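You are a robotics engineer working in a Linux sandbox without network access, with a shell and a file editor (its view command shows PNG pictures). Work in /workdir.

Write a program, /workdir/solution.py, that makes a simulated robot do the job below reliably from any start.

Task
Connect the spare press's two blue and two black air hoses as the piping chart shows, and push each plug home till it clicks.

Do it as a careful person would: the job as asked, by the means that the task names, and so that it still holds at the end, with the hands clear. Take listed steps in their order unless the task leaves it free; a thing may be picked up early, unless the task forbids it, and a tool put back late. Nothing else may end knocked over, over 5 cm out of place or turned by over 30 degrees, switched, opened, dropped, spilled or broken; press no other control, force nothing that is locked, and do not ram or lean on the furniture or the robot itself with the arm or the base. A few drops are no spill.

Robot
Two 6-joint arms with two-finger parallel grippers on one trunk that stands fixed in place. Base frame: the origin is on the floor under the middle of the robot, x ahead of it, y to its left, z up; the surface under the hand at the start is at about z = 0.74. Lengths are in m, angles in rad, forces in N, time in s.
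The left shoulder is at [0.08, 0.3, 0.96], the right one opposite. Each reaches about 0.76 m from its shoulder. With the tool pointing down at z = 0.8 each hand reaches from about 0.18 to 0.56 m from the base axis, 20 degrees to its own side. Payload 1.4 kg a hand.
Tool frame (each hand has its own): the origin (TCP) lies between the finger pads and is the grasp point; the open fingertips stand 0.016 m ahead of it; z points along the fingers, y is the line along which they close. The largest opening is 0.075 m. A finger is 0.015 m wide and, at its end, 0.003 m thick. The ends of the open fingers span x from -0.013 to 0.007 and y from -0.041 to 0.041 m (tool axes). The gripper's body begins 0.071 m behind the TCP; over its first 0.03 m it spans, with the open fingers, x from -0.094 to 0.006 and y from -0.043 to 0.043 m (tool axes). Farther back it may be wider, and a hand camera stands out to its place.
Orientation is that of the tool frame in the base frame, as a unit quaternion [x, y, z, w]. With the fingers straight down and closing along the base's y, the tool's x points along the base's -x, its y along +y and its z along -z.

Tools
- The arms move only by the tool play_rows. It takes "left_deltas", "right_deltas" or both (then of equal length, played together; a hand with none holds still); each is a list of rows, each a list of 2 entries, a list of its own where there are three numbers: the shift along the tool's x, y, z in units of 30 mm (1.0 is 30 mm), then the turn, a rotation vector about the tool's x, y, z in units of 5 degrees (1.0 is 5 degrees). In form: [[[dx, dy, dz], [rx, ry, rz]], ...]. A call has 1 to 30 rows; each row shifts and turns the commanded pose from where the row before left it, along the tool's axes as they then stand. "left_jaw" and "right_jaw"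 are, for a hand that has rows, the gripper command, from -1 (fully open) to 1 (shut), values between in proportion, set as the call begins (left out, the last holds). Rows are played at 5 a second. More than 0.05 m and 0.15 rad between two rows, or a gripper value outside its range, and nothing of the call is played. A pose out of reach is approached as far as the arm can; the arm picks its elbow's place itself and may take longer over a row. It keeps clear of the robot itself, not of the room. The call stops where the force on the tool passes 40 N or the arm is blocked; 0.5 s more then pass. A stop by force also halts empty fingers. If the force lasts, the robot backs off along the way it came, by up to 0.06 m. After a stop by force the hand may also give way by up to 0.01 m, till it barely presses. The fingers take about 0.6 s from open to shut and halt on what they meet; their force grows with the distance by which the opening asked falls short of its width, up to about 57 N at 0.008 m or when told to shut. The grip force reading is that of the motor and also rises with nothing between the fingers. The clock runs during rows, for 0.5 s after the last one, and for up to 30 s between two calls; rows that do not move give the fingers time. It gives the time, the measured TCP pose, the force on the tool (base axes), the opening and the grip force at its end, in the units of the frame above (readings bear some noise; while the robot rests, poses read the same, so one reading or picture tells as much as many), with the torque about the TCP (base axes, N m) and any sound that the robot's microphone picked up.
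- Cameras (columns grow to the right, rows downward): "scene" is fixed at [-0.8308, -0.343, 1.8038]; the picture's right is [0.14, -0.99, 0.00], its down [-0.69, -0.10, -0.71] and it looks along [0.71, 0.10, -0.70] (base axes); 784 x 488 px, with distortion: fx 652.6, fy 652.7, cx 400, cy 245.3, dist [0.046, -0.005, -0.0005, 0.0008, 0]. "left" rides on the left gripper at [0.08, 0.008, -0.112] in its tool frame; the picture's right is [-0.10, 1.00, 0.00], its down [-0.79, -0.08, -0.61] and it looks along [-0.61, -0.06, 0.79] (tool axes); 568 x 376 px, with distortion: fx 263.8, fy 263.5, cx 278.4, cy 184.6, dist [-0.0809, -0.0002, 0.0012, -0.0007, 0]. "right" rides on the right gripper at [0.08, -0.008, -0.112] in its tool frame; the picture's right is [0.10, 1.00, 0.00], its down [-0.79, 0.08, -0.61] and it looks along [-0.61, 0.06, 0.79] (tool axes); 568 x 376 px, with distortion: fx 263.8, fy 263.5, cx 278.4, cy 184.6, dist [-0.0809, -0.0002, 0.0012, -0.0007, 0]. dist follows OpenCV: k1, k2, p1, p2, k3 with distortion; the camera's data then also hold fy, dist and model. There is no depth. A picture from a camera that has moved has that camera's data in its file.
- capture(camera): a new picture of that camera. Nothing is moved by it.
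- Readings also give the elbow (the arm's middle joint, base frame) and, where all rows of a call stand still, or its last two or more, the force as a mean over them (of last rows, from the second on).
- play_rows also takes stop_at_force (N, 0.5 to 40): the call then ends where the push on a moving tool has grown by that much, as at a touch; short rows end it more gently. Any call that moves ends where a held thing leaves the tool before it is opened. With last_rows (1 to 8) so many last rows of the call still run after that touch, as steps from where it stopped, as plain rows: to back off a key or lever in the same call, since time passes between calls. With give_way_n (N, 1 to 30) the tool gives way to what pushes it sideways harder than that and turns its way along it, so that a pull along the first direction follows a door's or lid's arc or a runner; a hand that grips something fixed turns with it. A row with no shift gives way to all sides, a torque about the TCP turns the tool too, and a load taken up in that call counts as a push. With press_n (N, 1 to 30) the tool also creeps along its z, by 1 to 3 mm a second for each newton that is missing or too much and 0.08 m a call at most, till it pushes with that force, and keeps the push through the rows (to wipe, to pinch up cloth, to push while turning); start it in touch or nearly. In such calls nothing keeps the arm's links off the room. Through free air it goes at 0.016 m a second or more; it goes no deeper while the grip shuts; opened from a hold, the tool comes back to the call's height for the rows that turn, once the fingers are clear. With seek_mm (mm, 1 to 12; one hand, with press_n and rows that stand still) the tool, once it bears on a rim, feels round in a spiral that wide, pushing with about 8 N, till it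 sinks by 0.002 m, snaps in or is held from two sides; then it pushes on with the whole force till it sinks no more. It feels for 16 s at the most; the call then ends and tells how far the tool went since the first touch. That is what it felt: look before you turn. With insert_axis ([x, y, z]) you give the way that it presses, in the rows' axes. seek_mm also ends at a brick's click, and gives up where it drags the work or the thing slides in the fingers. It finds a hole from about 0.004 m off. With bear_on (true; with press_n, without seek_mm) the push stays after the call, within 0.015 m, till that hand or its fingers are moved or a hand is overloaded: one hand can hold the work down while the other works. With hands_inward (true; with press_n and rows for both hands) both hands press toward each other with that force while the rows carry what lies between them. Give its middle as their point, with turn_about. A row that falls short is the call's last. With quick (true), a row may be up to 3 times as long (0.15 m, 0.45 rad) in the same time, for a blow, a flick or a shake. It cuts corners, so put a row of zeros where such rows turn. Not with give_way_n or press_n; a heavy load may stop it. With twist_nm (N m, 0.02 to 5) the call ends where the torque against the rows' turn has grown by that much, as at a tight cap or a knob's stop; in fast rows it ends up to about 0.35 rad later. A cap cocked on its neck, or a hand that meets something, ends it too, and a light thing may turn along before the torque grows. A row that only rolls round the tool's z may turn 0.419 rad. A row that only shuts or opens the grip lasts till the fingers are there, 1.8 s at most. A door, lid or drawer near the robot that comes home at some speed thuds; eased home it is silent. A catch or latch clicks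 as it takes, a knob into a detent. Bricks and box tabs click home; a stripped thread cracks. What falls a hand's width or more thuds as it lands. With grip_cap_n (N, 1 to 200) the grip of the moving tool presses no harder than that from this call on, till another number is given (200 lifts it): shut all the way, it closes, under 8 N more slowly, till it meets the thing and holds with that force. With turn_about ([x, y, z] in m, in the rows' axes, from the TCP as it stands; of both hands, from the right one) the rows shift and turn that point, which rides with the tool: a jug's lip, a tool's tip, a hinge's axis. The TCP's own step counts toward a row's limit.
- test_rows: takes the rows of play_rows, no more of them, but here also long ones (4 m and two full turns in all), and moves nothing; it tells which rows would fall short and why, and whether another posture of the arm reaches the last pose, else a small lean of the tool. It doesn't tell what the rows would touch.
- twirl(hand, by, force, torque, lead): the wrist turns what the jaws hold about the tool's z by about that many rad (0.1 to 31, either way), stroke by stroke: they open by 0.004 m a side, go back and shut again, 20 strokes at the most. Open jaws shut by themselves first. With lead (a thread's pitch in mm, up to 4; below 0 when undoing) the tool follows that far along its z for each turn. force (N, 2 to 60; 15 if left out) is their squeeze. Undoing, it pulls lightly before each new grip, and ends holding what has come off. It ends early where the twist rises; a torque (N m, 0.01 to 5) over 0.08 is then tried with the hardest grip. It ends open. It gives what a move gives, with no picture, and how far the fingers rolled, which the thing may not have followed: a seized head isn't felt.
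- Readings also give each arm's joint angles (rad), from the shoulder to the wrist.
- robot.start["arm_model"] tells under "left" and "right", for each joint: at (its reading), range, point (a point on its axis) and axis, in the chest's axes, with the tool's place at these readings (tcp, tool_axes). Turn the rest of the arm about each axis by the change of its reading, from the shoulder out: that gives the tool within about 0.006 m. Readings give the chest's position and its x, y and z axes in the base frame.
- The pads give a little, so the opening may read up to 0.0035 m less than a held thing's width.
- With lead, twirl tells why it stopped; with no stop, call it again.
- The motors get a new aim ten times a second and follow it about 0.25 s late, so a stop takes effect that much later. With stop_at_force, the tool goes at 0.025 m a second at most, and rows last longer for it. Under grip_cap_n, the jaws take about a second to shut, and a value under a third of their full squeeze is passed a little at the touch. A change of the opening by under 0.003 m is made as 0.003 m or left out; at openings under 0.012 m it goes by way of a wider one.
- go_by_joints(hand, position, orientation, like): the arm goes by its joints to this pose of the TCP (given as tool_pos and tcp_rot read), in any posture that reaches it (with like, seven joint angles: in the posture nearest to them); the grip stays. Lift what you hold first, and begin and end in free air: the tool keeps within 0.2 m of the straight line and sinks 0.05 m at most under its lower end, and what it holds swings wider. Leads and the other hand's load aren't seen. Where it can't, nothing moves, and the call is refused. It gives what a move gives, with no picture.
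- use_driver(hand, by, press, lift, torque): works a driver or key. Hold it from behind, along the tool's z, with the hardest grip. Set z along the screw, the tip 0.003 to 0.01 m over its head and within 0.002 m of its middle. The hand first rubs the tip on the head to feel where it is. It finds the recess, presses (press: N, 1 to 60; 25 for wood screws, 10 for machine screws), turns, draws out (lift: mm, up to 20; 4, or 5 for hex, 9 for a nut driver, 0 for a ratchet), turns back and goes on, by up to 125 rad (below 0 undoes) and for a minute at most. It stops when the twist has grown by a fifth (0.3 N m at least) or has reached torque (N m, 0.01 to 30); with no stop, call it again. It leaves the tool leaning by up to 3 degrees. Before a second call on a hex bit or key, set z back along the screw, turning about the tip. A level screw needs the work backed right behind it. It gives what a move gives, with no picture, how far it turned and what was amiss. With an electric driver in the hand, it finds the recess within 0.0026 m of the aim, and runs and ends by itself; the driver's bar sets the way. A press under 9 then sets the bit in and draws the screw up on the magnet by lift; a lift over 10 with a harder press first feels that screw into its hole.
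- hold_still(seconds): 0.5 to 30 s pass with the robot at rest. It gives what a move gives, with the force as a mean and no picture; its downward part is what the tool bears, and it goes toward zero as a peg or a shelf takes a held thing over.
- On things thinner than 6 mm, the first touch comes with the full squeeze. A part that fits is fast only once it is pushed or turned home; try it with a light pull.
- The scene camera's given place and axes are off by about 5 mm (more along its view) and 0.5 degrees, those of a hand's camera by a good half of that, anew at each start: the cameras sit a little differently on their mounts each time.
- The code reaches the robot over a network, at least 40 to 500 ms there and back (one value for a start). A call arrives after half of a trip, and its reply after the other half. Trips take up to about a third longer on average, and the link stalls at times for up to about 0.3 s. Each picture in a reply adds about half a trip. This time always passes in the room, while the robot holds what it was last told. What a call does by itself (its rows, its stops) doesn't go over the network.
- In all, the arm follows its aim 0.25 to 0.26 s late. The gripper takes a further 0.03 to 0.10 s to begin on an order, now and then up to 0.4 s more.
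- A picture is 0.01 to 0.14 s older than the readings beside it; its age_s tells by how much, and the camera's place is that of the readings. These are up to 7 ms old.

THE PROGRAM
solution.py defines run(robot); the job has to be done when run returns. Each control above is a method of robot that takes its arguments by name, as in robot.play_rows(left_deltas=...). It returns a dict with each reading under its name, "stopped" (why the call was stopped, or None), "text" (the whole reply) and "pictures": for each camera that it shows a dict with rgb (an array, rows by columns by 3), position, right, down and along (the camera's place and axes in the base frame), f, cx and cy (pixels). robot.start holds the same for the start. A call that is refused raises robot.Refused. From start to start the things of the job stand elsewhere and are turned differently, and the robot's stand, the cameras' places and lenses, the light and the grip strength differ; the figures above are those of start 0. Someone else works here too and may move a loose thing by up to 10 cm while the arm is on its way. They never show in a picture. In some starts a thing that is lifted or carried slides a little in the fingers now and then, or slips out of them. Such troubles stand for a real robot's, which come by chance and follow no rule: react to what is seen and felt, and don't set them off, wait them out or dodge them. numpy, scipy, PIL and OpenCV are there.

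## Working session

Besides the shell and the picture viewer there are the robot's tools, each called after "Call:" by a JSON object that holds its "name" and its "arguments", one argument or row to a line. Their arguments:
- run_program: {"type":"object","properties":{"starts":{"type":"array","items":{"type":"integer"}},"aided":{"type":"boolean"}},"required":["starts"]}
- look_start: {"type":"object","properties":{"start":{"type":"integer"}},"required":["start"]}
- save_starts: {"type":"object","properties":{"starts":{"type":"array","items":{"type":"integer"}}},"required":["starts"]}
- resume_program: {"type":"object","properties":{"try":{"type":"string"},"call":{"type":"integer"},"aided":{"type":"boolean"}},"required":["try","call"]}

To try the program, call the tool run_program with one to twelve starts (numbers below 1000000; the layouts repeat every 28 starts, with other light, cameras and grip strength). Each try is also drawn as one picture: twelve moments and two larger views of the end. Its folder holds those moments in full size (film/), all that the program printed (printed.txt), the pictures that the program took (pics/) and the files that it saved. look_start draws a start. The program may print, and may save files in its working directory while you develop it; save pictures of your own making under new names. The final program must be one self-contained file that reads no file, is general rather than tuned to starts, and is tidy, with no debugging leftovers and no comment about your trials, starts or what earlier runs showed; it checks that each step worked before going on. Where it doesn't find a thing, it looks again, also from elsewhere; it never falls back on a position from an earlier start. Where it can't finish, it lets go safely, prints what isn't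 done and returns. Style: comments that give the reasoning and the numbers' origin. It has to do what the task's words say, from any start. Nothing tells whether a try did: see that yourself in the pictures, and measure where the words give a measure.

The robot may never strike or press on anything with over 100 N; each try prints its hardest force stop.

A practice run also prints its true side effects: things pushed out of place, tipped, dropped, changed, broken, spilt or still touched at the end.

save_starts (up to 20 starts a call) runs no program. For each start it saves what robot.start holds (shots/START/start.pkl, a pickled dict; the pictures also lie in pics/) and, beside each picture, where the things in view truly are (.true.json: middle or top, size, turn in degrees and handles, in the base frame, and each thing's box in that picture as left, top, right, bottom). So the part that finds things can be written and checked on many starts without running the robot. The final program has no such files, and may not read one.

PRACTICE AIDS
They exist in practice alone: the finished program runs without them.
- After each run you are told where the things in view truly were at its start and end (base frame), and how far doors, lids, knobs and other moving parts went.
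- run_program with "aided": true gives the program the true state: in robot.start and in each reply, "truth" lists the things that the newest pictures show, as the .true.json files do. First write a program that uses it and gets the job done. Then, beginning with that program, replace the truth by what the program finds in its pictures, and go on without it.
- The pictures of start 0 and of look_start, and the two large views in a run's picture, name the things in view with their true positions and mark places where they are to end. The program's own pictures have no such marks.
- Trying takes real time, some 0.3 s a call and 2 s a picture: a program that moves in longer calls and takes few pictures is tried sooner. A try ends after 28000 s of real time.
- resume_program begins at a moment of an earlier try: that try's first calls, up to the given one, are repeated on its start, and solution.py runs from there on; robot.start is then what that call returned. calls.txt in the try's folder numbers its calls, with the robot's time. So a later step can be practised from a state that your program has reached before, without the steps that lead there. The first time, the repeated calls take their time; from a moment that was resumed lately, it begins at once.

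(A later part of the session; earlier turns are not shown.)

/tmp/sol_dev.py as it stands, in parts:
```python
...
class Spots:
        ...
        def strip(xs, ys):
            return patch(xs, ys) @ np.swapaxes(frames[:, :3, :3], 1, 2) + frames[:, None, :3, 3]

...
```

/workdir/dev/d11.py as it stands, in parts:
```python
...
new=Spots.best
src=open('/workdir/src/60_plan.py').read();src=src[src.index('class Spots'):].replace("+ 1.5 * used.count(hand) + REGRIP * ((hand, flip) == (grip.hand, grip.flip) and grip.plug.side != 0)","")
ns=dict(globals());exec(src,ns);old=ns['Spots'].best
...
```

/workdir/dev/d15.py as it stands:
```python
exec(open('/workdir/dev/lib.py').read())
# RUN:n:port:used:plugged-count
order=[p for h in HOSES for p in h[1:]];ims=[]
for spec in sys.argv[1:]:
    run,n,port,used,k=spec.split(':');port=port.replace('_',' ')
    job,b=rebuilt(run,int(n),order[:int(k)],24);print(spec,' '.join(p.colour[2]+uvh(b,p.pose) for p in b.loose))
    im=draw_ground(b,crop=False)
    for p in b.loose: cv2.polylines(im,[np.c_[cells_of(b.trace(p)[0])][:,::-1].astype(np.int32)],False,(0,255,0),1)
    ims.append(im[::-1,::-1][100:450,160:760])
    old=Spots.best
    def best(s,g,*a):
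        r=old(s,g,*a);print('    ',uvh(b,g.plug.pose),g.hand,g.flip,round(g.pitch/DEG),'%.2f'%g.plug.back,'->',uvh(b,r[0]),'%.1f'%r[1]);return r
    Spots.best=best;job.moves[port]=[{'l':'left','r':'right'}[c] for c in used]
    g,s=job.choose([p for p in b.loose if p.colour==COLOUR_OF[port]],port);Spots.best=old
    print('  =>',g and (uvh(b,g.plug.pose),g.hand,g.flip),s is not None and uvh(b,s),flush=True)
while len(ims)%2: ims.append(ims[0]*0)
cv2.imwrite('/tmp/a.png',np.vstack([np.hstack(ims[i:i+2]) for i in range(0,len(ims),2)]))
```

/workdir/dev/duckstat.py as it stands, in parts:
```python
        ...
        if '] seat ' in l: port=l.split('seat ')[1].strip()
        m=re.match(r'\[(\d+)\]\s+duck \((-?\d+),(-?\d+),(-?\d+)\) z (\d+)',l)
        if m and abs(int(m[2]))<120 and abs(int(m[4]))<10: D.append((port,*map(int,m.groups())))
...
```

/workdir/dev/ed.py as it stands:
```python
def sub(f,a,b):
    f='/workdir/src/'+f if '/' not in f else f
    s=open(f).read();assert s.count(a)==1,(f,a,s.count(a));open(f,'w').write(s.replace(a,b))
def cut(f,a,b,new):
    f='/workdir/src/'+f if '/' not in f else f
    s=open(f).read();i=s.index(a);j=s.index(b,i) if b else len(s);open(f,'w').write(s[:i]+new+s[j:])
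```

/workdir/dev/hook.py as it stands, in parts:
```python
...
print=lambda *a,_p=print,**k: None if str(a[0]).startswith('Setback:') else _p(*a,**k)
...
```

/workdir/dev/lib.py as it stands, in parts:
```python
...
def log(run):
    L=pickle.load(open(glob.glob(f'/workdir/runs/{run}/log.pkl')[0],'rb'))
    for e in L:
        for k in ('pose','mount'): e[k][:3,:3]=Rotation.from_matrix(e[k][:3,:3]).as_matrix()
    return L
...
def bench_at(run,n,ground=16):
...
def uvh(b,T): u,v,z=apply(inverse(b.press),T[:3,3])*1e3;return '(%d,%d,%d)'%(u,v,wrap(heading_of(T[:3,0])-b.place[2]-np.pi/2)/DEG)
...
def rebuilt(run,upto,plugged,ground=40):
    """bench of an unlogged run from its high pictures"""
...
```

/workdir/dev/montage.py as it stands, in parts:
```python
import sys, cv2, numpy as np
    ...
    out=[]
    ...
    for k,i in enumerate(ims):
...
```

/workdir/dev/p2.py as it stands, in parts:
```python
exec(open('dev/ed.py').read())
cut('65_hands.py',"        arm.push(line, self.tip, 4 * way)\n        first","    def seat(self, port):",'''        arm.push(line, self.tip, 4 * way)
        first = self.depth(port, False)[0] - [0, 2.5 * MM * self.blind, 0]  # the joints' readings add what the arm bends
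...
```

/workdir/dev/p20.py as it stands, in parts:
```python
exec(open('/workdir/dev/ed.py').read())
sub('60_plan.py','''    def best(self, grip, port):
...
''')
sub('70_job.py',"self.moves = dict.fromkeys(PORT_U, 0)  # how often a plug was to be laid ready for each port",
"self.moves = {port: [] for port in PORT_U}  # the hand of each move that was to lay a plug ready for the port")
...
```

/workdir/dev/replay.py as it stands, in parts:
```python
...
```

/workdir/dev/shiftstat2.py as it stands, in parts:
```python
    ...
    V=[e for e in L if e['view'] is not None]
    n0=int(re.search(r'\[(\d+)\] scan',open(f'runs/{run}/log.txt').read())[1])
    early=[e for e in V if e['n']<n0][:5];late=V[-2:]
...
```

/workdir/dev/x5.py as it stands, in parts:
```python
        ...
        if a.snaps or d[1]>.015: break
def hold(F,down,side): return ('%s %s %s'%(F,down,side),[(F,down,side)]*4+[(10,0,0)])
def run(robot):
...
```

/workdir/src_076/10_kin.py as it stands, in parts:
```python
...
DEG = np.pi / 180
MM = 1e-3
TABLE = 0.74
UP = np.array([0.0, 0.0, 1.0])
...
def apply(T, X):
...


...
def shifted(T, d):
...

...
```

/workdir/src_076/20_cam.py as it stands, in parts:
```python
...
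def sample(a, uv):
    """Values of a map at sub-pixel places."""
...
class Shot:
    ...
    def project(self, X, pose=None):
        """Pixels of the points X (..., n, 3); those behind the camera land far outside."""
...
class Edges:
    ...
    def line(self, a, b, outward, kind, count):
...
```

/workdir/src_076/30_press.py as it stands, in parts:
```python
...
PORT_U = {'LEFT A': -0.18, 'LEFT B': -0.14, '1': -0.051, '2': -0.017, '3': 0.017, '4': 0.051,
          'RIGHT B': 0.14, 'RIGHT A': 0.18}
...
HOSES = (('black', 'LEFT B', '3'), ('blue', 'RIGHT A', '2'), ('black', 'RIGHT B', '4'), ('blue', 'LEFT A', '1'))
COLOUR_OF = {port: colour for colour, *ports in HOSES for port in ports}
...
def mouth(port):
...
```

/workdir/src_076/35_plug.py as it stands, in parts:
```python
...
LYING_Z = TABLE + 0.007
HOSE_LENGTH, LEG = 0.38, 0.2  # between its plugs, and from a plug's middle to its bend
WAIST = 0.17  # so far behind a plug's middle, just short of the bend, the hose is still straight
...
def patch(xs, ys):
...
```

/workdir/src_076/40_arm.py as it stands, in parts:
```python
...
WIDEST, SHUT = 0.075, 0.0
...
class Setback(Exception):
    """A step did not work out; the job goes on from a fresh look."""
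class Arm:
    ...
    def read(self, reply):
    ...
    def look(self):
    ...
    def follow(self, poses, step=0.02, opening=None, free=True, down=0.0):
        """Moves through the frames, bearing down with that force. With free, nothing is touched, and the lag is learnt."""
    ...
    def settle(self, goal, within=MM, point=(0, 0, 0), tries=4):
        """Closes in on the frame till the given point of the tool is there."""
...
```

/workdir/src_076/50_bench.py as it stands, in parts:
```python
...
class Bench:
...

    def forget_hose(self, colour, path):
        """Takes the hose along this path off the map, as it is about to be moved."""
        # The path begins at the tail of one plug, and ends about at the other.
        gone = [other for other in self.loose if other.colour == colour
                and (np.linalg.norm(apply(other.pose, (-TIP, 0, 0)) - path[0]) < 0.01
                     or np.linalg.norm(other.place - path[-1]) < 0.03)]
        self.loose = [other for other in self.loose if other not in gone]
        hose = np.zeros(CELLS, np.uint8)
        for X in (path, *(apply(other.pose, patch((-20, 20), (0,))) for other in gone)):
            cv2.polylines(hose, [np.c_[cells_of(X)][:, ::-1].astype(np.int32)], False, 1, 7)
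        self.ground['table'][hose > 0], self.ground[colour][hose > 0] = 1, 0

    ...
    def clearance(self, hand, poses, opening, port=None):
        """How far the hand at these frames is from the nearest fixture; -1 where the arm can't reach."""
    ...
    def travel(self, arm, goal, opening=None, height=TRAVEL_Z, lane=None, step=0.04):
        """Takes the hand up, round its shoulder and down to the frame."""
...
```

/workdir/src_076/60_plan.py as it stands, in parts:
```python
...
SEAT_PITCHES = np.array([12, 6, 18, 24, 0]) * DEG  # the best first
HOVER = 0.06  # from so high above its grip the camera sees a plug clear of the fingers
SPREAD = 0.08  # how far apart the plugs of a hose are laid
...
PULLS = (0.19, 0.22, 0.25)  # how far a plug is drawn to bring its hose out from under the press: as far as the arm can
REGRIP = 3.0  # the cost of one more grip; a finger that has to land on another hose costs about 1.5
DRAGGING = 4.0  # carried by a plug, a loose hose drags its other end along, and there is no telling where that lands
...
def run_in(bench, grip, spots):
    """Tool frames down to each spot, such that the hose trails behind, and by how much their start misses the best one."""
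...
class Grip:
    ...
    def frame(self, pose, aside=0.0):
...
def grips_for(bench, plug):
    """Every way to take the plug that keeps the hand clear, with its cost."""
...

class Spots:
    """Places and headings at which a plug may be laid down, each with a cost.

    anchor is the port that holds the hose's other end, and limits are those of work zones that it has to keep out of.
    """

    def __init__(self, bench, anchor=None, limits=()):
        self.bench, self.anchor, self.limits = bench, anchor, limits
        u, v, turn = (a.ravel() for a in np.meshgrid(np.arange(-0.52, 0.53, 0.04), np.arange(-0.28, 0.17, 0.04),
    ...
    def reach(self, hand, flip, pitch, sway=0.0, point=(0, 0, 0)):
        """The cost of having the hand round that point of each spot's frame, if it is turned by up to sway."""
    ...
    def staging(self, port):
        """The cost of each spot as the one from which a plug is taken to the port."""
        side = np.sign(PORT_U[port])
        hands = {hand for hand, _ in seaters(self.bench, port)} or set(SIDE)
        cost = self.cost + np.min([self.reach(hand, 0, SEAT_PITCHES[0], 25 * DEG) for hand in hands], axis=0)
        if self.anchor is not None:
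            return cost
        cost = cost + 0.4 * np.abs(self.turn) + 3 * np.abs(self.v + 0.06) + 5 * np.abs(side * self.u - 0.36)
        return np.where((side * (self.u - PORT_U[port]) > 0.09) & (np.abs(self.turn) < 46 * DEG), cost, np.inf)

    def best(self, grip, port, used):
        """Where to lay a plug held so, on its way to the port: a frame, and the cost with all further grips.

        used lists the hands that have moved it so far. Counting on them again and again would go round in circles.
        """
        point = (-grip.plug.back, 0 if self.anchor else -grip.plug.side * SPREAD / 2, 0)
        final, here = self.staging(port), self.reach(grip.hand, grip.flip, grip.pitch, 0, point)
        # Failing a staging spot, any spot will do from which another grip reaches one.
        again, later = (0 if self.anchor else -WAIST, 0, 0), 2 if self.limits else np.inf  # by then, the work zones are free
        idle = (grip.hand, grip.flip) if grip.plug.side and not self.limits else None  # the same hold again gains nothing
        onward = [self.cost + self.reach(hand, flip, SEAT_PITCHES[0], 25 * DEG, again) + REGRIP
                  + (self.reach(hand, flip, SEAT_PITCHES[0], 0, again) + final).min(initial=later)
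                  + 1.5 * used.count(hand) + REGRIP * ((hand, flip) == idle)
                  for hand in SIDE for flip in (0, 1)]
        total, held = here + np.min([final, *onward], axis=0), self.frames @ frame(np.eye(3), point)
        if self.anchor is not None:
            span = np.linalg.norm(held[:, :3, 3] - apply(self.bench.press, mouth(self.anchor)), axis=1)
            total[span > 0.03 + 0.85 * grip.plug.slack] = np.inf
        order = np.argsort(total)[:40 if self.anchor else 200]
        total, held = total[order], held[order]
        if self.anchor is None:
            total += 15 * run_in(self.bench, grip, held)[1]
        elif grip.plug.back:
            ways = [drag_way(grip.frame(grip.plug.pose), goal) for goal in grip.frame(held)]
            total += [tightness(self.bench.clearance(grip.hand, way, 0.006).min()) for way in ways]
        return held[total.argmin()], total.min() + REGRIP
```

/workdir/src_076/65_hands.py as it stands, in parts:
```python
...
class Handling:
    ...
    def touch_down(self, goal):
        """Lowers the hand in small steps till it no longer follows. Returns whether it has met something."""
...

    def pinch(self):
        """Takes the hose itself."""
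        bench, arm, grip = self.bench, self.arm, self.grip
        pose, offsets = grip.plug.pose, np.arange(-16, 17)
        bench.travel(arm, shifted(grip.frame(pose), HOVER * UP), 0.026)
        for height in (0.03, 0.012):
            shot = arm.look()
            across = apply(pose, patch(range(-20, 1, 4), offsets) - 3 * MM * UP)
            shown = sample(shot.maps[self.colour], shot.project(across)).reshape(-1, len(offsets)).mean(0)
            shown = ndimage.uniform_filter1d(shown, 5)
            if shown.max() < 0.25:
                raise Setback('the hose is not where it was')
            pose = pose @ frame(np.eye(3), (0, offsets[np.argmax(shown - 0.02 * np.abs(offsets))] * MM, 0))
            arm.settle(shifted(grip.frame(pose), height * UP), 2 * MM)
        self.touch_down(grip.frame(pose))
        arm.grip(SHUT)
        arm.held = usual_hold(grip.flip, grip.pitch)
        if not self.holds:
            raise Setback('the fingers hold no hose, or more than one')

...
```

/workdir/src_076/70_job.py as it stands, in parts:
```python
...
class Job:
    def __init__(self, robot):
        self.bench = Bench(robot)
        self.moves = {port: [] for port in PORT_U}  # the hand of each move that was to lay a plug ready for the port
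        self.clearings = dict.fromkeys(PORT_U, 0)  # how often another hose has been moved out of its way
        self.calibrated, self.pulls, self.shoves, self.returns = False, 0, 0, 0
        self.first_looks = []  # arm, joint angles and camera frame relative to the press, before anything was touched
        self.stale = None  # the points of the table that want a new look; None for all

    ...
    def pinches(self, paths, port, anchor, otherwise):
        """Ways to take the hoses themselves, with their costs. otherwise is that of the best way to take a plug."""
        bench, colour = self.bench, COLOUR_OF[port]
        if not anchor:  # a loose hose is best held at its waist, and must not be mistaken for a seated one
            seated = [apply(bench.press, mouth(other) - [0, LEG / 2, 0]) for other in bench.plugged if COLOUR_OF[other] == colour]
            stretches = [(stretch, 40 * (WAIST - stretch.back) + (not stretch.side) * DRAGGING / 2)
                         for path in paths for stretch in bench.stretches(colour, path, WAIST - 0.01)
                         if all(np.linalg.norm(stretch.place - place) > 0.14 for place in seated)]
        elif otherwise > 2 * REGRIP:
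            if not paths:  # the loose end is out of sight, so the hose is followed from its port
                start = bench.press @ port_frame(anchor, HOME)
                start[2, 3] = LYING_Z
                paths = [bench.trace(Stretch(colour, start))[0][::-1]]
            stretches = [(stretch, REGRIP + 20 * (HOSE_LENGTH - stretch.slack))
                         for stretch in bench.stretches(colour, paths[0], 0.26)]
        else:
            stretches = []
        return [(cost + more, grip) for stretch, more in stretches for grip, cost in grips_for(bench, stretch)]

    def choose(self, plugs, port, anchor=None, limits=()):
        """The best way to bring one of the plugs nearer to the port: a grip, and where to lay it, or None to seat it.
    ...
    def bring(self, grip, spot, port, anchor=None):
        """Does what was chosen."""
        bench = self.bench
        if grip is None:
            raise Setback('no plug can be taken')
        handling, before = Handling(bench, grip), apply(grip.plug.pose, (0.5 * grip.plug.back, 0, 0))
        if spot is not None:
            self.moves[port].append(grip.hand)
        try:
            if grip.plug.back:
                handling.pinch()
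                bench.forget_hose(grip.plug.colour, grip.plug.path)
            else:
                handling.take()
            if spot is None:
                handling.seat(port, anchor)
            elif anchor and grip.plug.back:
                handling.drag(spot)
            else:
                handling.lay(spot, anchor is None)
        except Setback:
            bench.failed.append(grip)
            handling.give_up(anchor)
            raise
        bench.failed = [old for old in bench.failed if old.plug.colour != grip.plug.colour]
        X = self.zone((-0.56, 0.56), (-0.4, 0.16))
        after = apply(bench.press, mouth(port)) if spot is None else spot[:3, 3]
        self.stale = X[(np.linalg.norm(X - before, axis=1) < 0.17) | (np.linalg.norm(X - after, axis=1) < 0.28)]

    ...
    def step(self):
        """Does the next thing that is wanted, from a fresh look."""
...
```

```bash
cd /workdir; grep -n "^PORT_U\|^HOSES" -A2 src/30_press.py; cat > /tmp/e1.py <<'EOF'
exec(open('/workdir/dev/ed.py').read())
sub('50_bench.py','''    def forget_hose(self, colour, path):''','''    def from_seated(self, colour, X, anchor=None):
        """How far the points are from the middle of the nearest seated leg of that colour, other than the anchor's."""
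        return np.min([np.ones(X.shape[:-1]), *(np.linalg.norm(X - apply(self.press, mouth(port) - [0, LEG / 2, 0]), axis=-1)
                                                for port in self.plugged - {anchor} if COLOUR_OF[port] == colour)], axis=0)

    def forget_hose(self, colour, path):''')
sub('60_plan.py','''REGRIP = 3.0 ''','''APART = 0.11  # a seated hose lies within that of the middle of its legs: there, another of its colour can't be told from it
REGRIP = 3.0 ''')
cut('60_plan.py','''        used lists the hands that have''','''        if self.anchor is not None:
            span''','''        used lists the hand and spot of each move so far. Counting on them again and again would go round in circles.
        """
        point = (-grip.plug.back, 0 if self.anchor else -grip.plug.side * SPREAD / 2, 0)
        final, here = self.staging(port), self.reach(grip.hand, grip.flip, grip.pitch, 0, point)
        # Failing a staging spot, any spot will do from which another grip reaches one.
        holds, later = {(0, 0, 0): 0}, 2 if self.limits else np.inf  # by then, the work zones are free
        if self.anchor is None:
            apart = self.bench.from_seated(grip.plug.colour, (self.frames @ (-WAIST, 0, 0, 1))[:, :3]) > APART + 0.05
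            holds = {(-WAIST, 0, 0): np.where(apart, 0, np.inf), (0, 0, 0): np.where(apart, np.inf, DRAGGING)}
        idle = (grip.hand, grip.flip) if grip.plug.side and not self.limits else None  # the same hold again gains nothing
        onward = [self.cost + more + self.reach(hand, flip, SEAT_PITCHES[0], 25 * DEG, again) + REGRIP
                  + (self.reach(hand, flip, SEAT_PITCHES[0], 0, again) + final).min(initial=later)
                  + 1.5 * sum(hand == other for other, _ in used) + REGRIP * ((hand, flip) == idle)
                  for hand in SIDE for flip in (0, 1) for again, more in holds.items() if np.isfinite(more).any()]
        total, held = here + np.min([final, *onward], axis=0), self.frames @ frame(np.eye(3), point)
        total += sum(2.0 * (np.linalg.norm(held[:, :3, 3] - place, axis=1) < 0.06) for hand, place in used if hand == grip.hand)
''')
sub('70_job.py',"# the hand of each move that was to lay a plug ready for the port","# hand and spot of each move that was to lay a plug ready for the port")
sub('70_job.py',"self.moves[port].append(grip.hand)","self.moves[port].append((grip.hand, spot[:3, 3]))")
cut('70_job.py',"        if not anchor:  # a loose hose is best held","        elif otherwise",'''        if not anchor:  # a loose hose is best held at its waist
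            stretches = [(stretch, 40 * (WAIST - stretch.back) + (not stretch.side) * DRAGGING / 2)
                         for path in paths for stretch in bench.stretches(colour, path, WAIST - 0.01)]
''')
sub('70_job.py','''        return [(cost + more, grip) for stretch, more in stretches for grip, cost in grips_for(bench, stretch)]''',
'''        return [(cost + more, grip) for stretch, more in stretches
                if bench.from_seated(colour, stretch.place, anchor) > APART + 0.03 * (not anchor)
                for grip, cost in grips_for(bench, stretch)]''')
sub('70_job.py',"handling.pinch()","handling.pinch(anchor)")
cut('65_hands.py',"    def pinch(self):","        self.touch_down(grip.frame(pose))\n        arm.grip(SHUT)\n        arm.held = usual",'''    def pinch(self, anchor):
        """Takes the hose itself. Where it stands off the table, it lies up to 35 mm beside its place on the map."""
        bench, arm, grip = self.bench, self.arm, self.grip
        pose = grip.plug.pose
        bench.travel(arm, shifted(grip.frame(pose), HOVER * UP), 0.026)
        for height, offsets in ((0.03, np.arange(-40, 41)), (0.012, np.arange(-16, 17))):
            shot = arm.look()
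            across = apply(pose, patch(range(-20, 1, 4), offsets) - 3 * MM * UP)
            shown = sample(shot.maps[self.colour], shot.project(across)).reshape(-1, len(offsets)).mean(0)
            shown = ndimage.uniform_filter1d(shown, 5)
            apart = bench.from_seated(self.colour, apply(pose, patch((0,), offsets)), anchor) > APART
            likely = (shown > 0.25) & (apart | (np.abs(offsets) <= 16))
            if not likely.any():
                raise Setback('the hose is not where it was')
            pose = pose @ frame(np.eye(3), (0, offsets[likely][np.argmax((shown - 0.02 * np.abs(offsets))[likely])] * MM, 0))
            if bench.clearance(arm.hand, grip.frame(pose)[None], 0.026)[0] < -3 * MM:
                raise Setback('there is no room for the hand')
            if height > 0.02:
                arm.follow([shifted(grip.frame(pose), (HOVER - 0.01) * UP)], 0.015)
            arm.settle(shifted(grip.frame(pose), height * UP), 2 * MM)
''')
EOF
python3 /tmp/e1.py; sed -n '/def settle/,/^    def push/p' src/40_arm.py; sed -n '/def follow/,/def settle/p' src/40_arm.py; awk 'length>130{print FILENAME": "FNR}' src/*.py
```

```text
7:PORT_U = {'LEFT A': -0.18, 'LEFT B': -0.14, '1': -0.051, '2': -0.017, '3': 0.017, '4': 0.051,
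8-          'RIGHT B': 0.14, 'RIGHT A': 0.18}
9-# The piping chart: each hose's colour, its port on a cylinder and its port on the valve. In this order
--
11:HOSES = (('black', 'LEFT B', '3'), ('blue', 'RIGHT A', '2'), ('black', 'RIGHT B', '4'), ('blue', 'LEFT A', '1'))
12-COLOUR_OF = {port: colour for colour, *ports in HOSES for port in ports}
13-MOUTH_V, PORT_Z, BORE, RING = -0.0597, 0.0451, 2.26 * MM, 6.95 * MM
    def settle(self, goal, within=MM, point=(0, 0, 0), tries=4):
        """Closes in on the frame till the given point of the tool is there."""
        for _ in range(tries):
            miss = untwist(inverse(self.pose) @ goal)[:3]
            if np.linalg.norm(apply(self.pose, point) - apply(goal, point)) < within and np.abs(miss).max() < 0.02:
                return
            self.follow([goal], 0.012)

    def push(self, line, point, force, nods=(0,)):
    def follow(self, poses, step=0.02, opening=None, free=True, down=0.0):
        """Moves through the frames, bearing down with that force. With free, nothing is touched, and the lag is learnt."""
        goals = self.joints(poses)
        turns = np.diff(np.vstack([self.q, goals]), axis=0)
        aims = goals + self.lead(turns) + self.give(-down * UP)
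        stopped = self.play(aims, step, opening)
        if stopped == SHORT:  # maybe only on the way
            stopped = self.play(aims[-1:], step)
            if stopped in (None, SHORT) and np.linalg.norm(self.pose[:3, 3] - poses[-1][:3, 3]) < (0.012 if free else 0.03):
                return
        if stopped:
            raise Setback(stopped)
        if free and (np.abs(aims[-1] - self.q) > 4.5 * DEAD_BAND).any():  # more than friction accounts for
            self.aim_known = False
            return
        for j in np.flatnonzero((np.abs(turns[-1]) > 0.0015) & free):
            way = int(turns[-1, j] > 0)
            seen = np.clip(aims[-1, j] - self.q[j], -3.5 * DEAD_BAND[j], 3.5 * DEAD_BAND[j])
            self.lag[way, j] += 0.7 * (seen - self.lag[way, j])
            band = np.clip(self.lag[1, j] - self.lag[0, j], DEAD_BAND[j], 4.5 * DEAD_BAND[j])
            self.lag[1 - way, j] = self.lag[way, j] + (-band if way else band)

    def settle(self, goal, within=MM, point=(0, 0, 0), tries=4):
```

```bash
cd /workdir; cat > /tmp/e2.py <<'EOF'
exec(open('/workdir/dev/ed.py').read())
sub('65_hands.py','''            if height > 0.02:
                arm.follow([shifted(grip.frame(pose), (HOVER - 0.01) * UP)], 0.015)
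''','''            arm.follow([shifted(grip.frame(pose), 2 * height * UP)], 0.015)
''')
sub('/workdir/dev/d15.py',"job.moves[port]=[{'l':'left','r':'right'}[c] for c in used]","job.moves[port]=[({'l':'left','r':'right'}[c],np.zeros(3)) for c in used]")
EOF
python3 /tmp/e2.py; sh dev/build.sh; grep -n "pinch" dev/hook.py; time python3 dev/d15.py 076_start202:1295:LEFT_A:r:6 076_start202:1341:LEFT_A:rr:6; python3 dev/replay.py 076_start202 | tail -45 | head -22
```

```text
59:_wrap(Handling,'pinch',lambda s:(_a0(s),say('  PINCH',s.grip.plug.back)),lambda s,r:say('  w',s.arm.opening))
076_start202:1295:LEFT_A:r:6 u(362,138,39) u(377,145,43)
     (362,138,39) right 0 24 0.00 -> (-160,-240,90) 14.0
     (490,13,76) right 1 12 0.17 -> (25,-205,-75) 13.2
     (490,13,76) right 0 12 0.17 -> (-86,-242,75) 14.5
  => ('(490,13,76)', 'right', 1) (25,-205,-75)
076_start202:1341:LEFT_A:rr:6 u(340,-241,-111) u(351,-214,-107)
     (351,-214,-107) right 0 0 0.00 -> (399,-39,-180) inf
     (351,-214,-107) right 1 12 0.00 -> (0,-240,-90) 10.1
  => ('(351,-214,-107)', 'right', 1) (0,-240,-90)
248 - 259 llrll | 268 r (394,-373,787|40) ..2..
301 - 305 rrr | 312 r (476,-350,786|-16) ..2..
340 - 350 rrrrr | 358 r (233,-244,787|-84) ..2..
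388 - 395 rrrr | 411 r (378,-308,756|58) ..17.. 463 r (395,-137,793|-5)
470 - 476 rrrr | 493 r (364,-266,755|-42) ..14.. 532 r (424,55,798|-4)
538 - 548 rrlrl | 554 l (294,558,789|91) ..2..
580 - 594 lllllll | 609 l (283,286,757|90) ..7.. 619 l (375,-113,794|-8)
638 - 659 lrlrlrrl | 676 l (246,319,757|77) ..14.. 711 l (400,-110,801|-7)
717 - 731 llrlrl | 735 r (387,-61,819|21) ..1..
741 - 763 lrlrlrrl | 785 r (388,-62,763|25) ..3..
806 - 814 rrrrr | 819 r (305,-112,786|39) ..2..
845 - 851 rrrr | 854 r (352,-158,815|-79) ..1..
859 - 895 rlrlrlllrllrlrl | 906 r (319,-99,787|-53) ..2..
934 - 942 rrrrr | 945 r (361,-144,816|-70) ..1..
951 - 969 rlrlrlll | 973 r (356,-175,817|-61) ..1..
979 - 1001 lrlrlrrl | 1007 r (248,-57,789|26) ..2..
1035 - 1043 rrrrr | 1057 r (340,-170,756|-70) ..21.. 1135 r (430,-13,799|-4)
1158 - 1178 lrlrlrrl | 1197 l (273,-203,767|-106) ..17.. 1278 l (416,-21,805|-5)
1284 - 1295 lrlr | 1302 r (475,-461,790|-104) ..2..
1331 - 1341 rrrrrr | 1356 r (256,-290,753|-113) ..3..
1377 - 1383 rrrr | 1397 r (278,-277,756|77) ..3..
1416 - 1428 rrrrrr | 1442 r (387,-202,756|-33) ..3..
real	0m20.875s
user	0m26.833s
sys	0m0.472s
```

View /tmp/a.png

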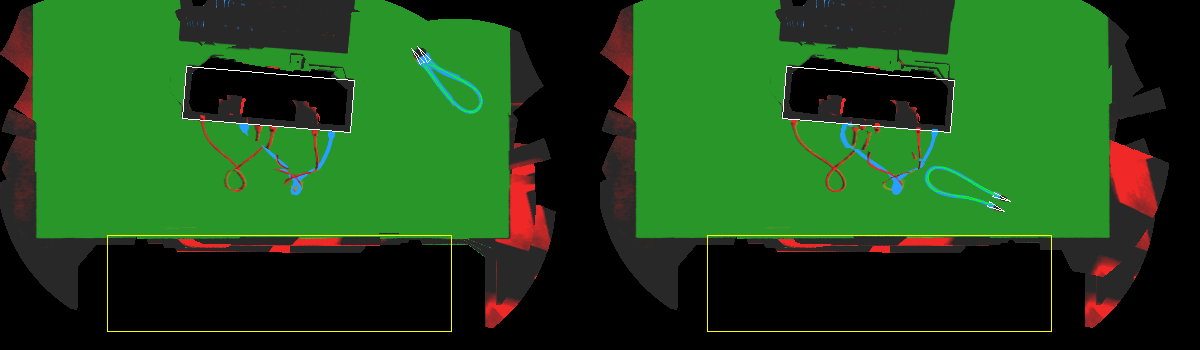

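```bash
cd /workdir; grep -n "def uvh" -A4 dev/lib.py dev/hook.py; grep -n "Setback" runs/076_start202/printed.txt | head -20; ls runs | tail -30 | tr '\n' ' '
```

```text
dev/lib.py:53:def uvh(b,T): u,v,z=apply(inverse(b.press),T[:3,3])*1e3;return '(%d,%d,%d)'%(u,v,wrap(heading_of(T[:3,0])-b.place[2]-np.pi/2)/DEG)
dev/lib.py-54-def pol(h,T): return (polar(h,T)/[DEG,1e-3,1e-3,DEG,DEG,DEG]).round()
dev/lib.py-55-def scatter(x,y,c,title,xl,yl,W=420,H=340):
dev/lib.py-56-    im=np.full((H,W,3),255,np.uint8);f=lambda a,b:(int(30+(a-xl[0])/(xl[1]-xl[0])*(W-40)),int(H-20-(b-yl[0])/(yl[1]-yl[0])*(H-45)))
dev/lib.py-57-    for a in np.linspace(*xl,5): cv2.line(im,f(a,yl[0]),f(a,yl[1]),(220,)*3);cv2.putText(im,'%g'%a,(f(a,0)[0]-12,H-5),0,.4,(0,0,0))
--
dev/hook.py:40:def uvh(T): b=NOW['bench'];u,v,z=apply(inverse(b.press),T[:3,3])*1e3;return '(%d,%d,%d)'%(u,v,wrap(heading_of(T[:3,0])-b.place[2]-np.pi/2)/DEG)
dev/hook.py-41-def loose(): return ' '.join(p.colour[2]+uvh(p.pose)+'%.1f'%p.crowding for p in NOW['bench'].loose)
dev/hook.py-42-def true_plug(c):
dev/hook.py-43-    T=[t for t in NOW['truth'] or [] if 'plug' in t['name']]
dev/hook.py-44-    return min(T,key=lambda t:np.linalg.norm(t['centre']-c)) if T else None
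1:Setback: the plug sits badly in the fingers
2:Setback: there is no room for the hand
3:Setback: the plug is not where it was
4:Setback: there is no room for the hand
5:Setback: there is no room for the hand
6:Setback: the plug does not go into port 4
074_start182 074_start183 074_start185 074_start187 074_start190 074_start48 075_start155 075_start162 075_start177 075_start181 075_start184 075_start188 075_start189 075_start191 075_start193 075_start194 075_start195 075_start199 076_start200 076_start201 076_start202 076_start203 076_start204 076_start205 076_start206 076_start207 076_start208 076_start209 076_start210 076_start211 
```

```bash
cd /workdir; cat > dev/d17.py <<'EOF'
exec(open('/workdir/dev/lib.py').read())
order=[p for h in HOSES for p in h[1:]]
job,b=rebuilt('076_start202',1295,order[:6],24);port='LEFT A'
print(b.place)
G=[];old=Spots.best
def best(s,g,*a):
    G.append((s,g));return old(s,g,*a)
Spots.best=best;job.choose([p for p in b.loose if p.colour=='blue'],port)
for s,grip in G:
    print(uvh(b,grip.plug.pose),grip.hand,grip.flip,round(grip.pitch/DEG),grip.plug.back,grip.plug.side)
    point = (-grip.plug.back, -grip.plug.side * SPREAD / 2, 0)
    final, here = s.staging(port), s.reach(grip.hand, grip.flip, grip.pitch, 0, point)
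    d=b.from_seated('blue',(s.frames @ (-WAIST, 0, 0, 1))[:, :3])
    held=s.frames@frame(np.eye(3),point)
    for name,again,more in (('waist',(-WAIST,0,0),np.where(d>.16,0,np.inf)),('waist14',(-WAIST,0,0),np.where(d>.14,0,np.inf)),('plug',(0,0,0),4)):
        for flip in (0,1):
            r=s.reach('left',flip,SEAT_PITCHES[0],25*DEG,again);f=(s.reach('left',flip,SEAT_PITCHES[0],0,again)+final).min()
            t=here+s.cost+more+r+f+3
            o=np.argsort(t)[:200];t2=t[o]+15*run_in(b,grip,held[o])[1];i=o[t2.argmin()]
            print('   ',name,flip,uvh(b,s.frames[i]),'here %.1f cost %.1f reach %.1f fin %.1f runin %.1f total %.1f'%(here[i],s.cost[i],r[i],f,t2.min()-t[i],t2.min()+3))
EOF
python3 dev/d17.py
```

```text
[ 0.4995  0.028  -1.6567]
(362,138,39) right 0 24 0.0 0
    waist 0 (-400,0,0) here inf cost 0.0 reach 0.0 fin 0.2 runin nan total inf
    waist 1 (-400,0,0) here inf cost 0.0 reach inf fin 0.5 runin nan total inf
    waist14 0 (-400,0,0) here inf cost 0.0 reach 0.0 fin 0.2 runin nan total inf
    waist14 1 (-400,0,0) here inf cost 0.0 reach inf fin 0.5 runin nan total inf
    plug 0 (-160,-200,59) here 1.4 cost 3.5 reach 0.9 fin 0.1 runin 0.8 total 16.6
    plug 1 (199,-199,104) here 0.0 cost 1.2 reach 0.8 fin 1.5 runin 0.0 total 13.5
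(490,13,76) right 1 12 0.17 -1.0
    waist 0 (-400,0,0) here inf cost 0.0 reach 0.0 fin 0.2 runin nan total inf
    waist 1 (-400,0,0) here inf cost 0.0 reach inf fin 0.5 runin nan total inf
    waist14 0 (-400,0,0) here inf cost 0.0 reach 0.0 fin 0.2 runin nan total inf
    waist14 1 (-400,0,0) here inf cost 0.0 reach inf fin 0.5 runin nan total inf
    plug 0 (199,-199,-75) here 0.0 cost 2.3 reach 0.9 fin 0.1 runin 0.0 total 13.2
    plug 1 (199,-199,104) here 0.0 cost 1.2 reach 0.8 fin 1.5 runin 1.3 total 14.8
(490,13,76) right 0 12 0.17 -1.0
    waist 0 (-400,0,0) here inf cost 0.0 reach 0.0 fin 0.2 runin nan total inf
    waist 1 (-400,0,0) here inf cost 0.0 reach inf fin 0.5 runin nan total inf
    waist14 0 (-400,0,0) here inf cost 0.0 reach 0.0 fin 0.2 runin nan total inf
    waist14 1 (-400,0,0) here inf cost 0.0 reach inf fin 0.5 runin nan total inf
    plug 0 (-240,-159,75) here 0.0 cost 1.3 reach 0.1 fin 0.1 runin 3.0 total 14.5
    plug 1 (199,-199,104) here 0.6 cost 1.2 reach 0.8 fin 1.5 runin 0.0 total 14.1/workdir/dev/d17.py:20: RuntimeWarning: invalid value encountered in scalar subtract
  print('   ',name,flip,uvh(b,s.frames[i]),'here %.1f cost %.1f reach %.1f fin %.1f runin %.1f total %.1f'%(here[i],s.cost[i],r[i],f,t2.min()-t[i],t2.min()+3))
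```

```bash
cd /workdir; cat > /tmp/e3.py <<'EOF'
exec(open('/workdir/dev/ed.py').read())
sub('60_plan.py','''        if self.anchor is None:
            apart = self''','''        if self.anchor is None:  # next to a seated hose of its colour, it can only be taken by a plug, and dragged on
            apart = self''')
sub('60_plan.py','''            holds = {(-WAIST, 0, 0): np.where(apart, 0, np.inf), (0, 0, 0): np.where(apart, np.inf, DRAGGING)}
''','''            dragged = DRAGGING + 6 * np.abs(np.sign(PORT_U[port]) * self.u - 0.36)
            holds = {(-WAIST, 0, 0): np.where(apart, 0, np.inf), (0, 0, 0): np.where(apart, np.inf, dragged)}
''')
EOF
python3 /tmp/e3.py; sh dev/build.sh; python3 dev/d15.py 076_start202:1295:LEFT_A:r:6 076_start202:1341:LEFT_A:rr:6 076_start202:1383:LEFT_A:rrr:6 076_start202:1428:LEFT_A:rrrr:6; 
cat > dev/d11.py <<'EOF'
exec(open('/workdir/dev/lib.py').read())
# A/B of the plans at each choice of a lay in these runs: src_076 against src
import re,inspect
class Stop(Exception): pass
def fake(s,grip,spot,port,anchor=None):
    OUT.append('%s %s %s'%(port,grip and (uvh(b,grip.plug.pose),grip.hand,grip.flip,round(grip.pitch/DEG),'%.2f'%grip.plug.back),'SEAT' if spot is None else uvh(b,spot)));raise Stop
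Job.bring=fake;Job.make_room=lambda s:None;Job.survey=lambda s,c:None;Job.free_hose=lambda s:False
new=Spots.best,Job.pinches
src=open('/workdir/src_076/60_plan.py').read();src=src[src.index('class Spots'):].replace("used.count(hand)","sum(hand==o for o,_ in used)")
src+=open('/workdir/src_076/70_job.py').read()
ns=dict(globals());exec(src,ns);old=ns['Spots'].best,ns['Job'].pinches
for run in sys.argv[1:]:
    used={p:[] for p in PORT_U};seen=set();port=None
    for l in open(f'runs/{run}/log.txt'):
        m=re.match(r'\[(\d+)\] choose (\d|\w+ [AB]) (.*)',l)
        if m: n,port,lay=int(m[1]),m[2],not l.strip().endswith('None');line=l.strip()
        m=re.match(r'\[(\d+)\] take \w+ \S+ (\w+)',l)
        if m and port and lay:
            job,b=bench_at(run,n,40);OUT=[]
            u,v,t=map(int,re.findall(r'\((-?\d+),(-?\d+),(-?\d+)\)',line)[-1])
            if len(b.plugged)>=3:
                for f in (old,new):
                    Spots.best,Job.pinches=f;job.moves={p:list(v) for p,v in used.items()};job.clearings=dict.fromkeys(PORT_U,0)
                    try: job.step()
                    except Stop: pass
                print(run,n,'same' if OUT[0]==OUT[1] else '\n   real '+line[:120]+'\n   old '+OUT[0]+'\n   new '+OUT[1],flush=True)
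            used[port].append((m[2],apply(b.press,(u*MM,v*MM,LYING_Z-TABLE))));port=None
EOF
grep -m3 "choose" runs/075_start155/log.txt
```

```text
076_start202:1295:LEFT_A:r:6 u(362,138,39) u(377,145,43)
     (362,138,39) right 0 24 0.00 -> (-160,-240,90) 15.2
     (490,13,76) right 1 12 0.17 -> (25,-205,-75) 16.5
     (490,13,76) right 0 12 0.17 -> (-86,-242,75) 15.2
  => ('(490,13,76)', 'right', 0) (-86,-242,75)
076_start202:1341:LEFT_A:rr:6 u(340,-241,-111) u(351,-214,-107)
     (351,-214,-107) right 0 0 0.00 -> (399,-39,-180) inf
     (351,-214,-107) right 1 12 0.00 -> (0,-240,-90) 10.1
  => ('(351,-214,-107)', 'right', 1) (0,-240,-90)
076_start202:1383:LEFT_A:rrr:6 u(329,-191,-96) u(322,-86,-68)
     (329,-191,-96) right 1 12 0.00 -> (0,-240,-90) 10.4
     (329,-191,-96) right 0 6 0.00 -> (-400,0,0) inf
  => ('(329,-191,-96)', 'right', 1) (0,-240,-90)
076_start202:1428:LEFT_A:rrrr:6 u(247,-82,-27) u(355,-195,-76)
     (355,-195,-76) right 0 12 0.00 -> (-120,-240,104) 19.1
     (355,-195,-76) right 1 12 0.00 -> (0,-240,-90) 10.4
  => ('(355,-195,-76)', 'right', 1) (0,-240,-90)
[49] choose LEFT B () of 2 ('(-280,-85,18)', 0.0) None
[110] choose 3 ('LEFT B',) of 1 ('(-275,-144,46)', 0.0) None
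[177] choose RIGHT A () of 2 ('(402,47,160)', 0.164) (135,-247,-45)
```

```bash
cd /workdir; export OMP_NUM_THREADS=1 OPENBLAS_NUM_THREADS=1; (timeout 280 python3 dev/d11.py $(ls runs | grep ^075) > /tmp/ab1.txt 2>&1 &) ; timeout 280 python3 dev/d11.py $(ls runs | grep ^074) > /tmp/ab2.txt 2>&1; sleep 5; grep -c same /tmp/ab1.txt /tmp/ab2.txt; grep -v same /tmp/ab1.txt /tmp/ab2.txt -h
```

```text
/tmp/ab1.txt:17
/tmp/ab2.txt:14
075_start155 456 
   real [456] choose RIGHT B () of 2 ('(-423,-225,31)', 0.17) (131,-211,-45)
   old RIGHT B ('(-365,-206,-6)', 'left', 0, 12, '0.16') (-111,-203,75)
   new RIGHT B ('(-365,-206,-6)', 'left', 0, 12, '0.16') (171,-281,-75)
075_start188 1018 
   real [1018] choose LEFT A () of 2 ('(-368,-213,6)', 0.17) (-309,-167,29)
   old LEFT A ('(-368,-213,6)', 'right', 0, 12, '0.17') (-309,-167,29)
   new LEFT A ('(-368,-213,6)', 'right', 0, 12, '0.17') (-402,-153,-14)
074_start178 436 
   real [436] choose RIGHT B () of 2 ('(-402,-156,-29)', 0.17) (25,-234,-105)
   old RIGHT B ('(-402,-156,-29)', 'left', 0, 12, '0.17') (25,-234,-105)
   new RIGHT B ('(-402,-156,-29)', 'left', 0, 12, '0.17') (126,-242,-75)
074_start178 877 
   real [877] choose LEFT A () of 2 ('(-508,-175,-23)', 0.17) (-309,-127,29)
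   old LEFT A ('(-508,-175,-23)', 'left', 0, 12, '0.17') (-309,-127,29)
   new LEFT A ('(-508,-175,-23)', 'left', 0, 12, '0.17') (-548,-51,-45)
074_start180 618 
   real [618] choose LEFT A () of 2 ('(-371,-273,-15)', 0.17) (-354,-214,14)
   old LEFT A ('(-371,-273,-15)', 'right', 0, 12, '0.17') (-354,-214,14)
   new LEFT A ('(-371,-273,-15)', 'right', 0, 12, '0.17') (-268,-188,45)
```

```bash
cd /workdir; cat > /tmp/e4.py <<'EOF'
exec(open('/workdir/dev/ed.py').read())
sub('60_plan.py','''        total += sum(2.0 * (np.linalg.norm(held[:, :3, 3] - place, axis=1) < 0.06) for hand, place in used if hand == grip.hand)
''','''        repeats = sum(np.linalg.norm(held[:, :3, 3] - place, axis=1) < 0.06 for hand, place in used if hand == grip.hand)
        total += REGRIP * np.maximum(repeats - 1, 0)
''')
EOF
python3 /tmp/e4.py; sh dev/build.sh; sed -n '/    def best/,$p' src/60_plan.py; awk 'length>130{print FILENAME": "FNR}' src/*.py; python3 dev/d15.py 076_start202:1295:LEFT_A:r:6; sed -n 55,62p dev/hook.py
```

```text
    def best(self, grip, port, used):
        """Where to lay a plug held so, on its way to the port: a frame, and the cost with all further grips.

        used lists the hand and spot of each move so far. Counting on them again and again would go round in circles.
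        """
        point = (-grip.plug.back, 0 if self.anchor else -grip.plug.side * SPREAD / 2, 0)
        final, here = self.staging(port), self.reach(grip.hand, grip.flip, grip.pitch, 0, point)
        # Failing a staging spot, any spot will do from which another grip reaches one.
        holds, later = {(0, 0, 0): 0}, 2 if self.limits else np.inf  # by then, the work zones are free
        if self.anchor is None:  # next to a seated hose of its colour, it can only be taken by a plug, and dragged on
            apart = self.bench.from_seated(grip.plug.colour, (self.frames @ (-WAIST, 0, 0, 1))[:, :3]) > APART + 0.05
            dragged = DRAGGING + 6 * np.abs(np.sign(PORT_U[port]) * self.u - 0.36)
            holds = {(-WAIST, 0, 0): np.where(apart, 0, np.inf), (0, 0, 0): np.where(apart, np.inf, dragged)}
        idle = (grip.hand, grip.flip) if grip.plug.side and not self.limits else None  # the same hold again gains nothing
        onward = [self.cost + more + self.reach(hand, flip, SEAT_PITCHES[0], 25 * DEG, again) + REGRIP
                  + (self.reach(hand, flip, SEAT_PITCHES[0], 0, again) + final).min(initial=later)
                  + 1.5 * sum(hand == other for other, _ in used) + REGRIP * ((hand, flip) == idle)
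                  for hand in SIDE for flip in (0, 1) for again, more in holds.items() if np.isfinite(more).any()]
        total, held = here + np.min([final, *onward], axis=0), self.frames @ frame(np.eye(3), point)
        repeats = sum(np.linalg.norm(held[:, :3, 3] - place, axis=1) < 0.06 for hand, place in used if hand == grip.hand)
        total += REGRIP * np.maximum(repeats - 1, 0)
        if self.anchor is not None:
            span = np.linalg.norm(held[:, :3, 3] - apply(self.bench.press, mouth(self.anchor)), axis=1)
            total[span > 0.03 + 0.85 * grip.plug.slack] = np.inf
        order = np.argsort(total)[:40 if self.anchor else 200]
        total, held = total[order], held[order]
        if self.anchor is None:
            total += 15 * run_in(self.bench, grip, held)[1]
        elif grip.plug.back:
            ways = [drag_way(grip.frame(grip.plug.pose), goal) for goal in grip.frame(held)]
            total += [tightness(self.bench.clearance(grip.hand, way, 0.006).min()) for way in ways]
        return held[total.argmin()], total.min() + REGRIP
076_start202:1295:LEFT_A:r:6 u(362,138,39) u(377,145,43)
     (362,138,39) right 0 24 0.00 -> (-160,-240,90) 15.2
     (490,13,76) right 1 12 0.17 -> (25,-205,-75) 16.5
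     (490,13,76) right 0 12 0.17 -> (-86,-242,75) 15.2
  => ('(490,13,76)', 'right', 0) (-86,-242,75)
def _b(s,r,*a):
    a=s.arm;t=true_plug((a.pose@a.held)[:3,3])
    say(' held',(a.held[:3,3]*1e3).round(1),'tilt %.1f'%(np.arcsin((a.pose@a.held)[2,0])/DEG),'true',t and (t['tilt']-90,t['centre'][2]),'w',a.opening,'crowd %.2f'%s.grip.plug.crowding)
_wrap(Handling,'take',_a);_wrap(Handling,'measure_hold',None,_b)
_wrap(Handling,'pinch',lambda s:(_a0(s),say('  PINCH',s.grip.plug.back)),lambda s,r:say('  w',s.arm.opening))
_wrap(Handling,'lay',lambda s,spot,*a,**k:say('lay',uvh(spot),a))
_wrap(Handling,'drag',lambda s,spot:say('lay',uvh(spot),'DRAG'),lambda s,r,spot:say('  dragged to',uvh(s.arm.pose)))
_wrap(Handling,'level_plug',lambda s,p:say('  LEVEL tilt %.0f'%(np.arcsin(p[2,0])/DEG)),lambda s,r,*a:say('  levelled',(r[:3,3]*1e3).round(1),s.arm.opening))
```

```bash
cd /workdir; sed -i "s/_wrap(Handling,'pinch',lambda s:(_a0(s),say('  PINCH',s.grip.plug.back)),lambda s,r:say/_wrap(Handling,'pinch',lambda s,*a:(_a0(s),say('  PINCH',s.grip.plug.back)),lambda s,r,*a:say/" dev/hook.py; cat src/*.py > solution.py; cp solution.py final_b.py; python3 -c "import solution"; python3 -m pyflakes solution.py 2>&1 | head; diff final_a.py final_b.py | wc -l
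```

```text
python3.13: No module named pyflakes
88
```

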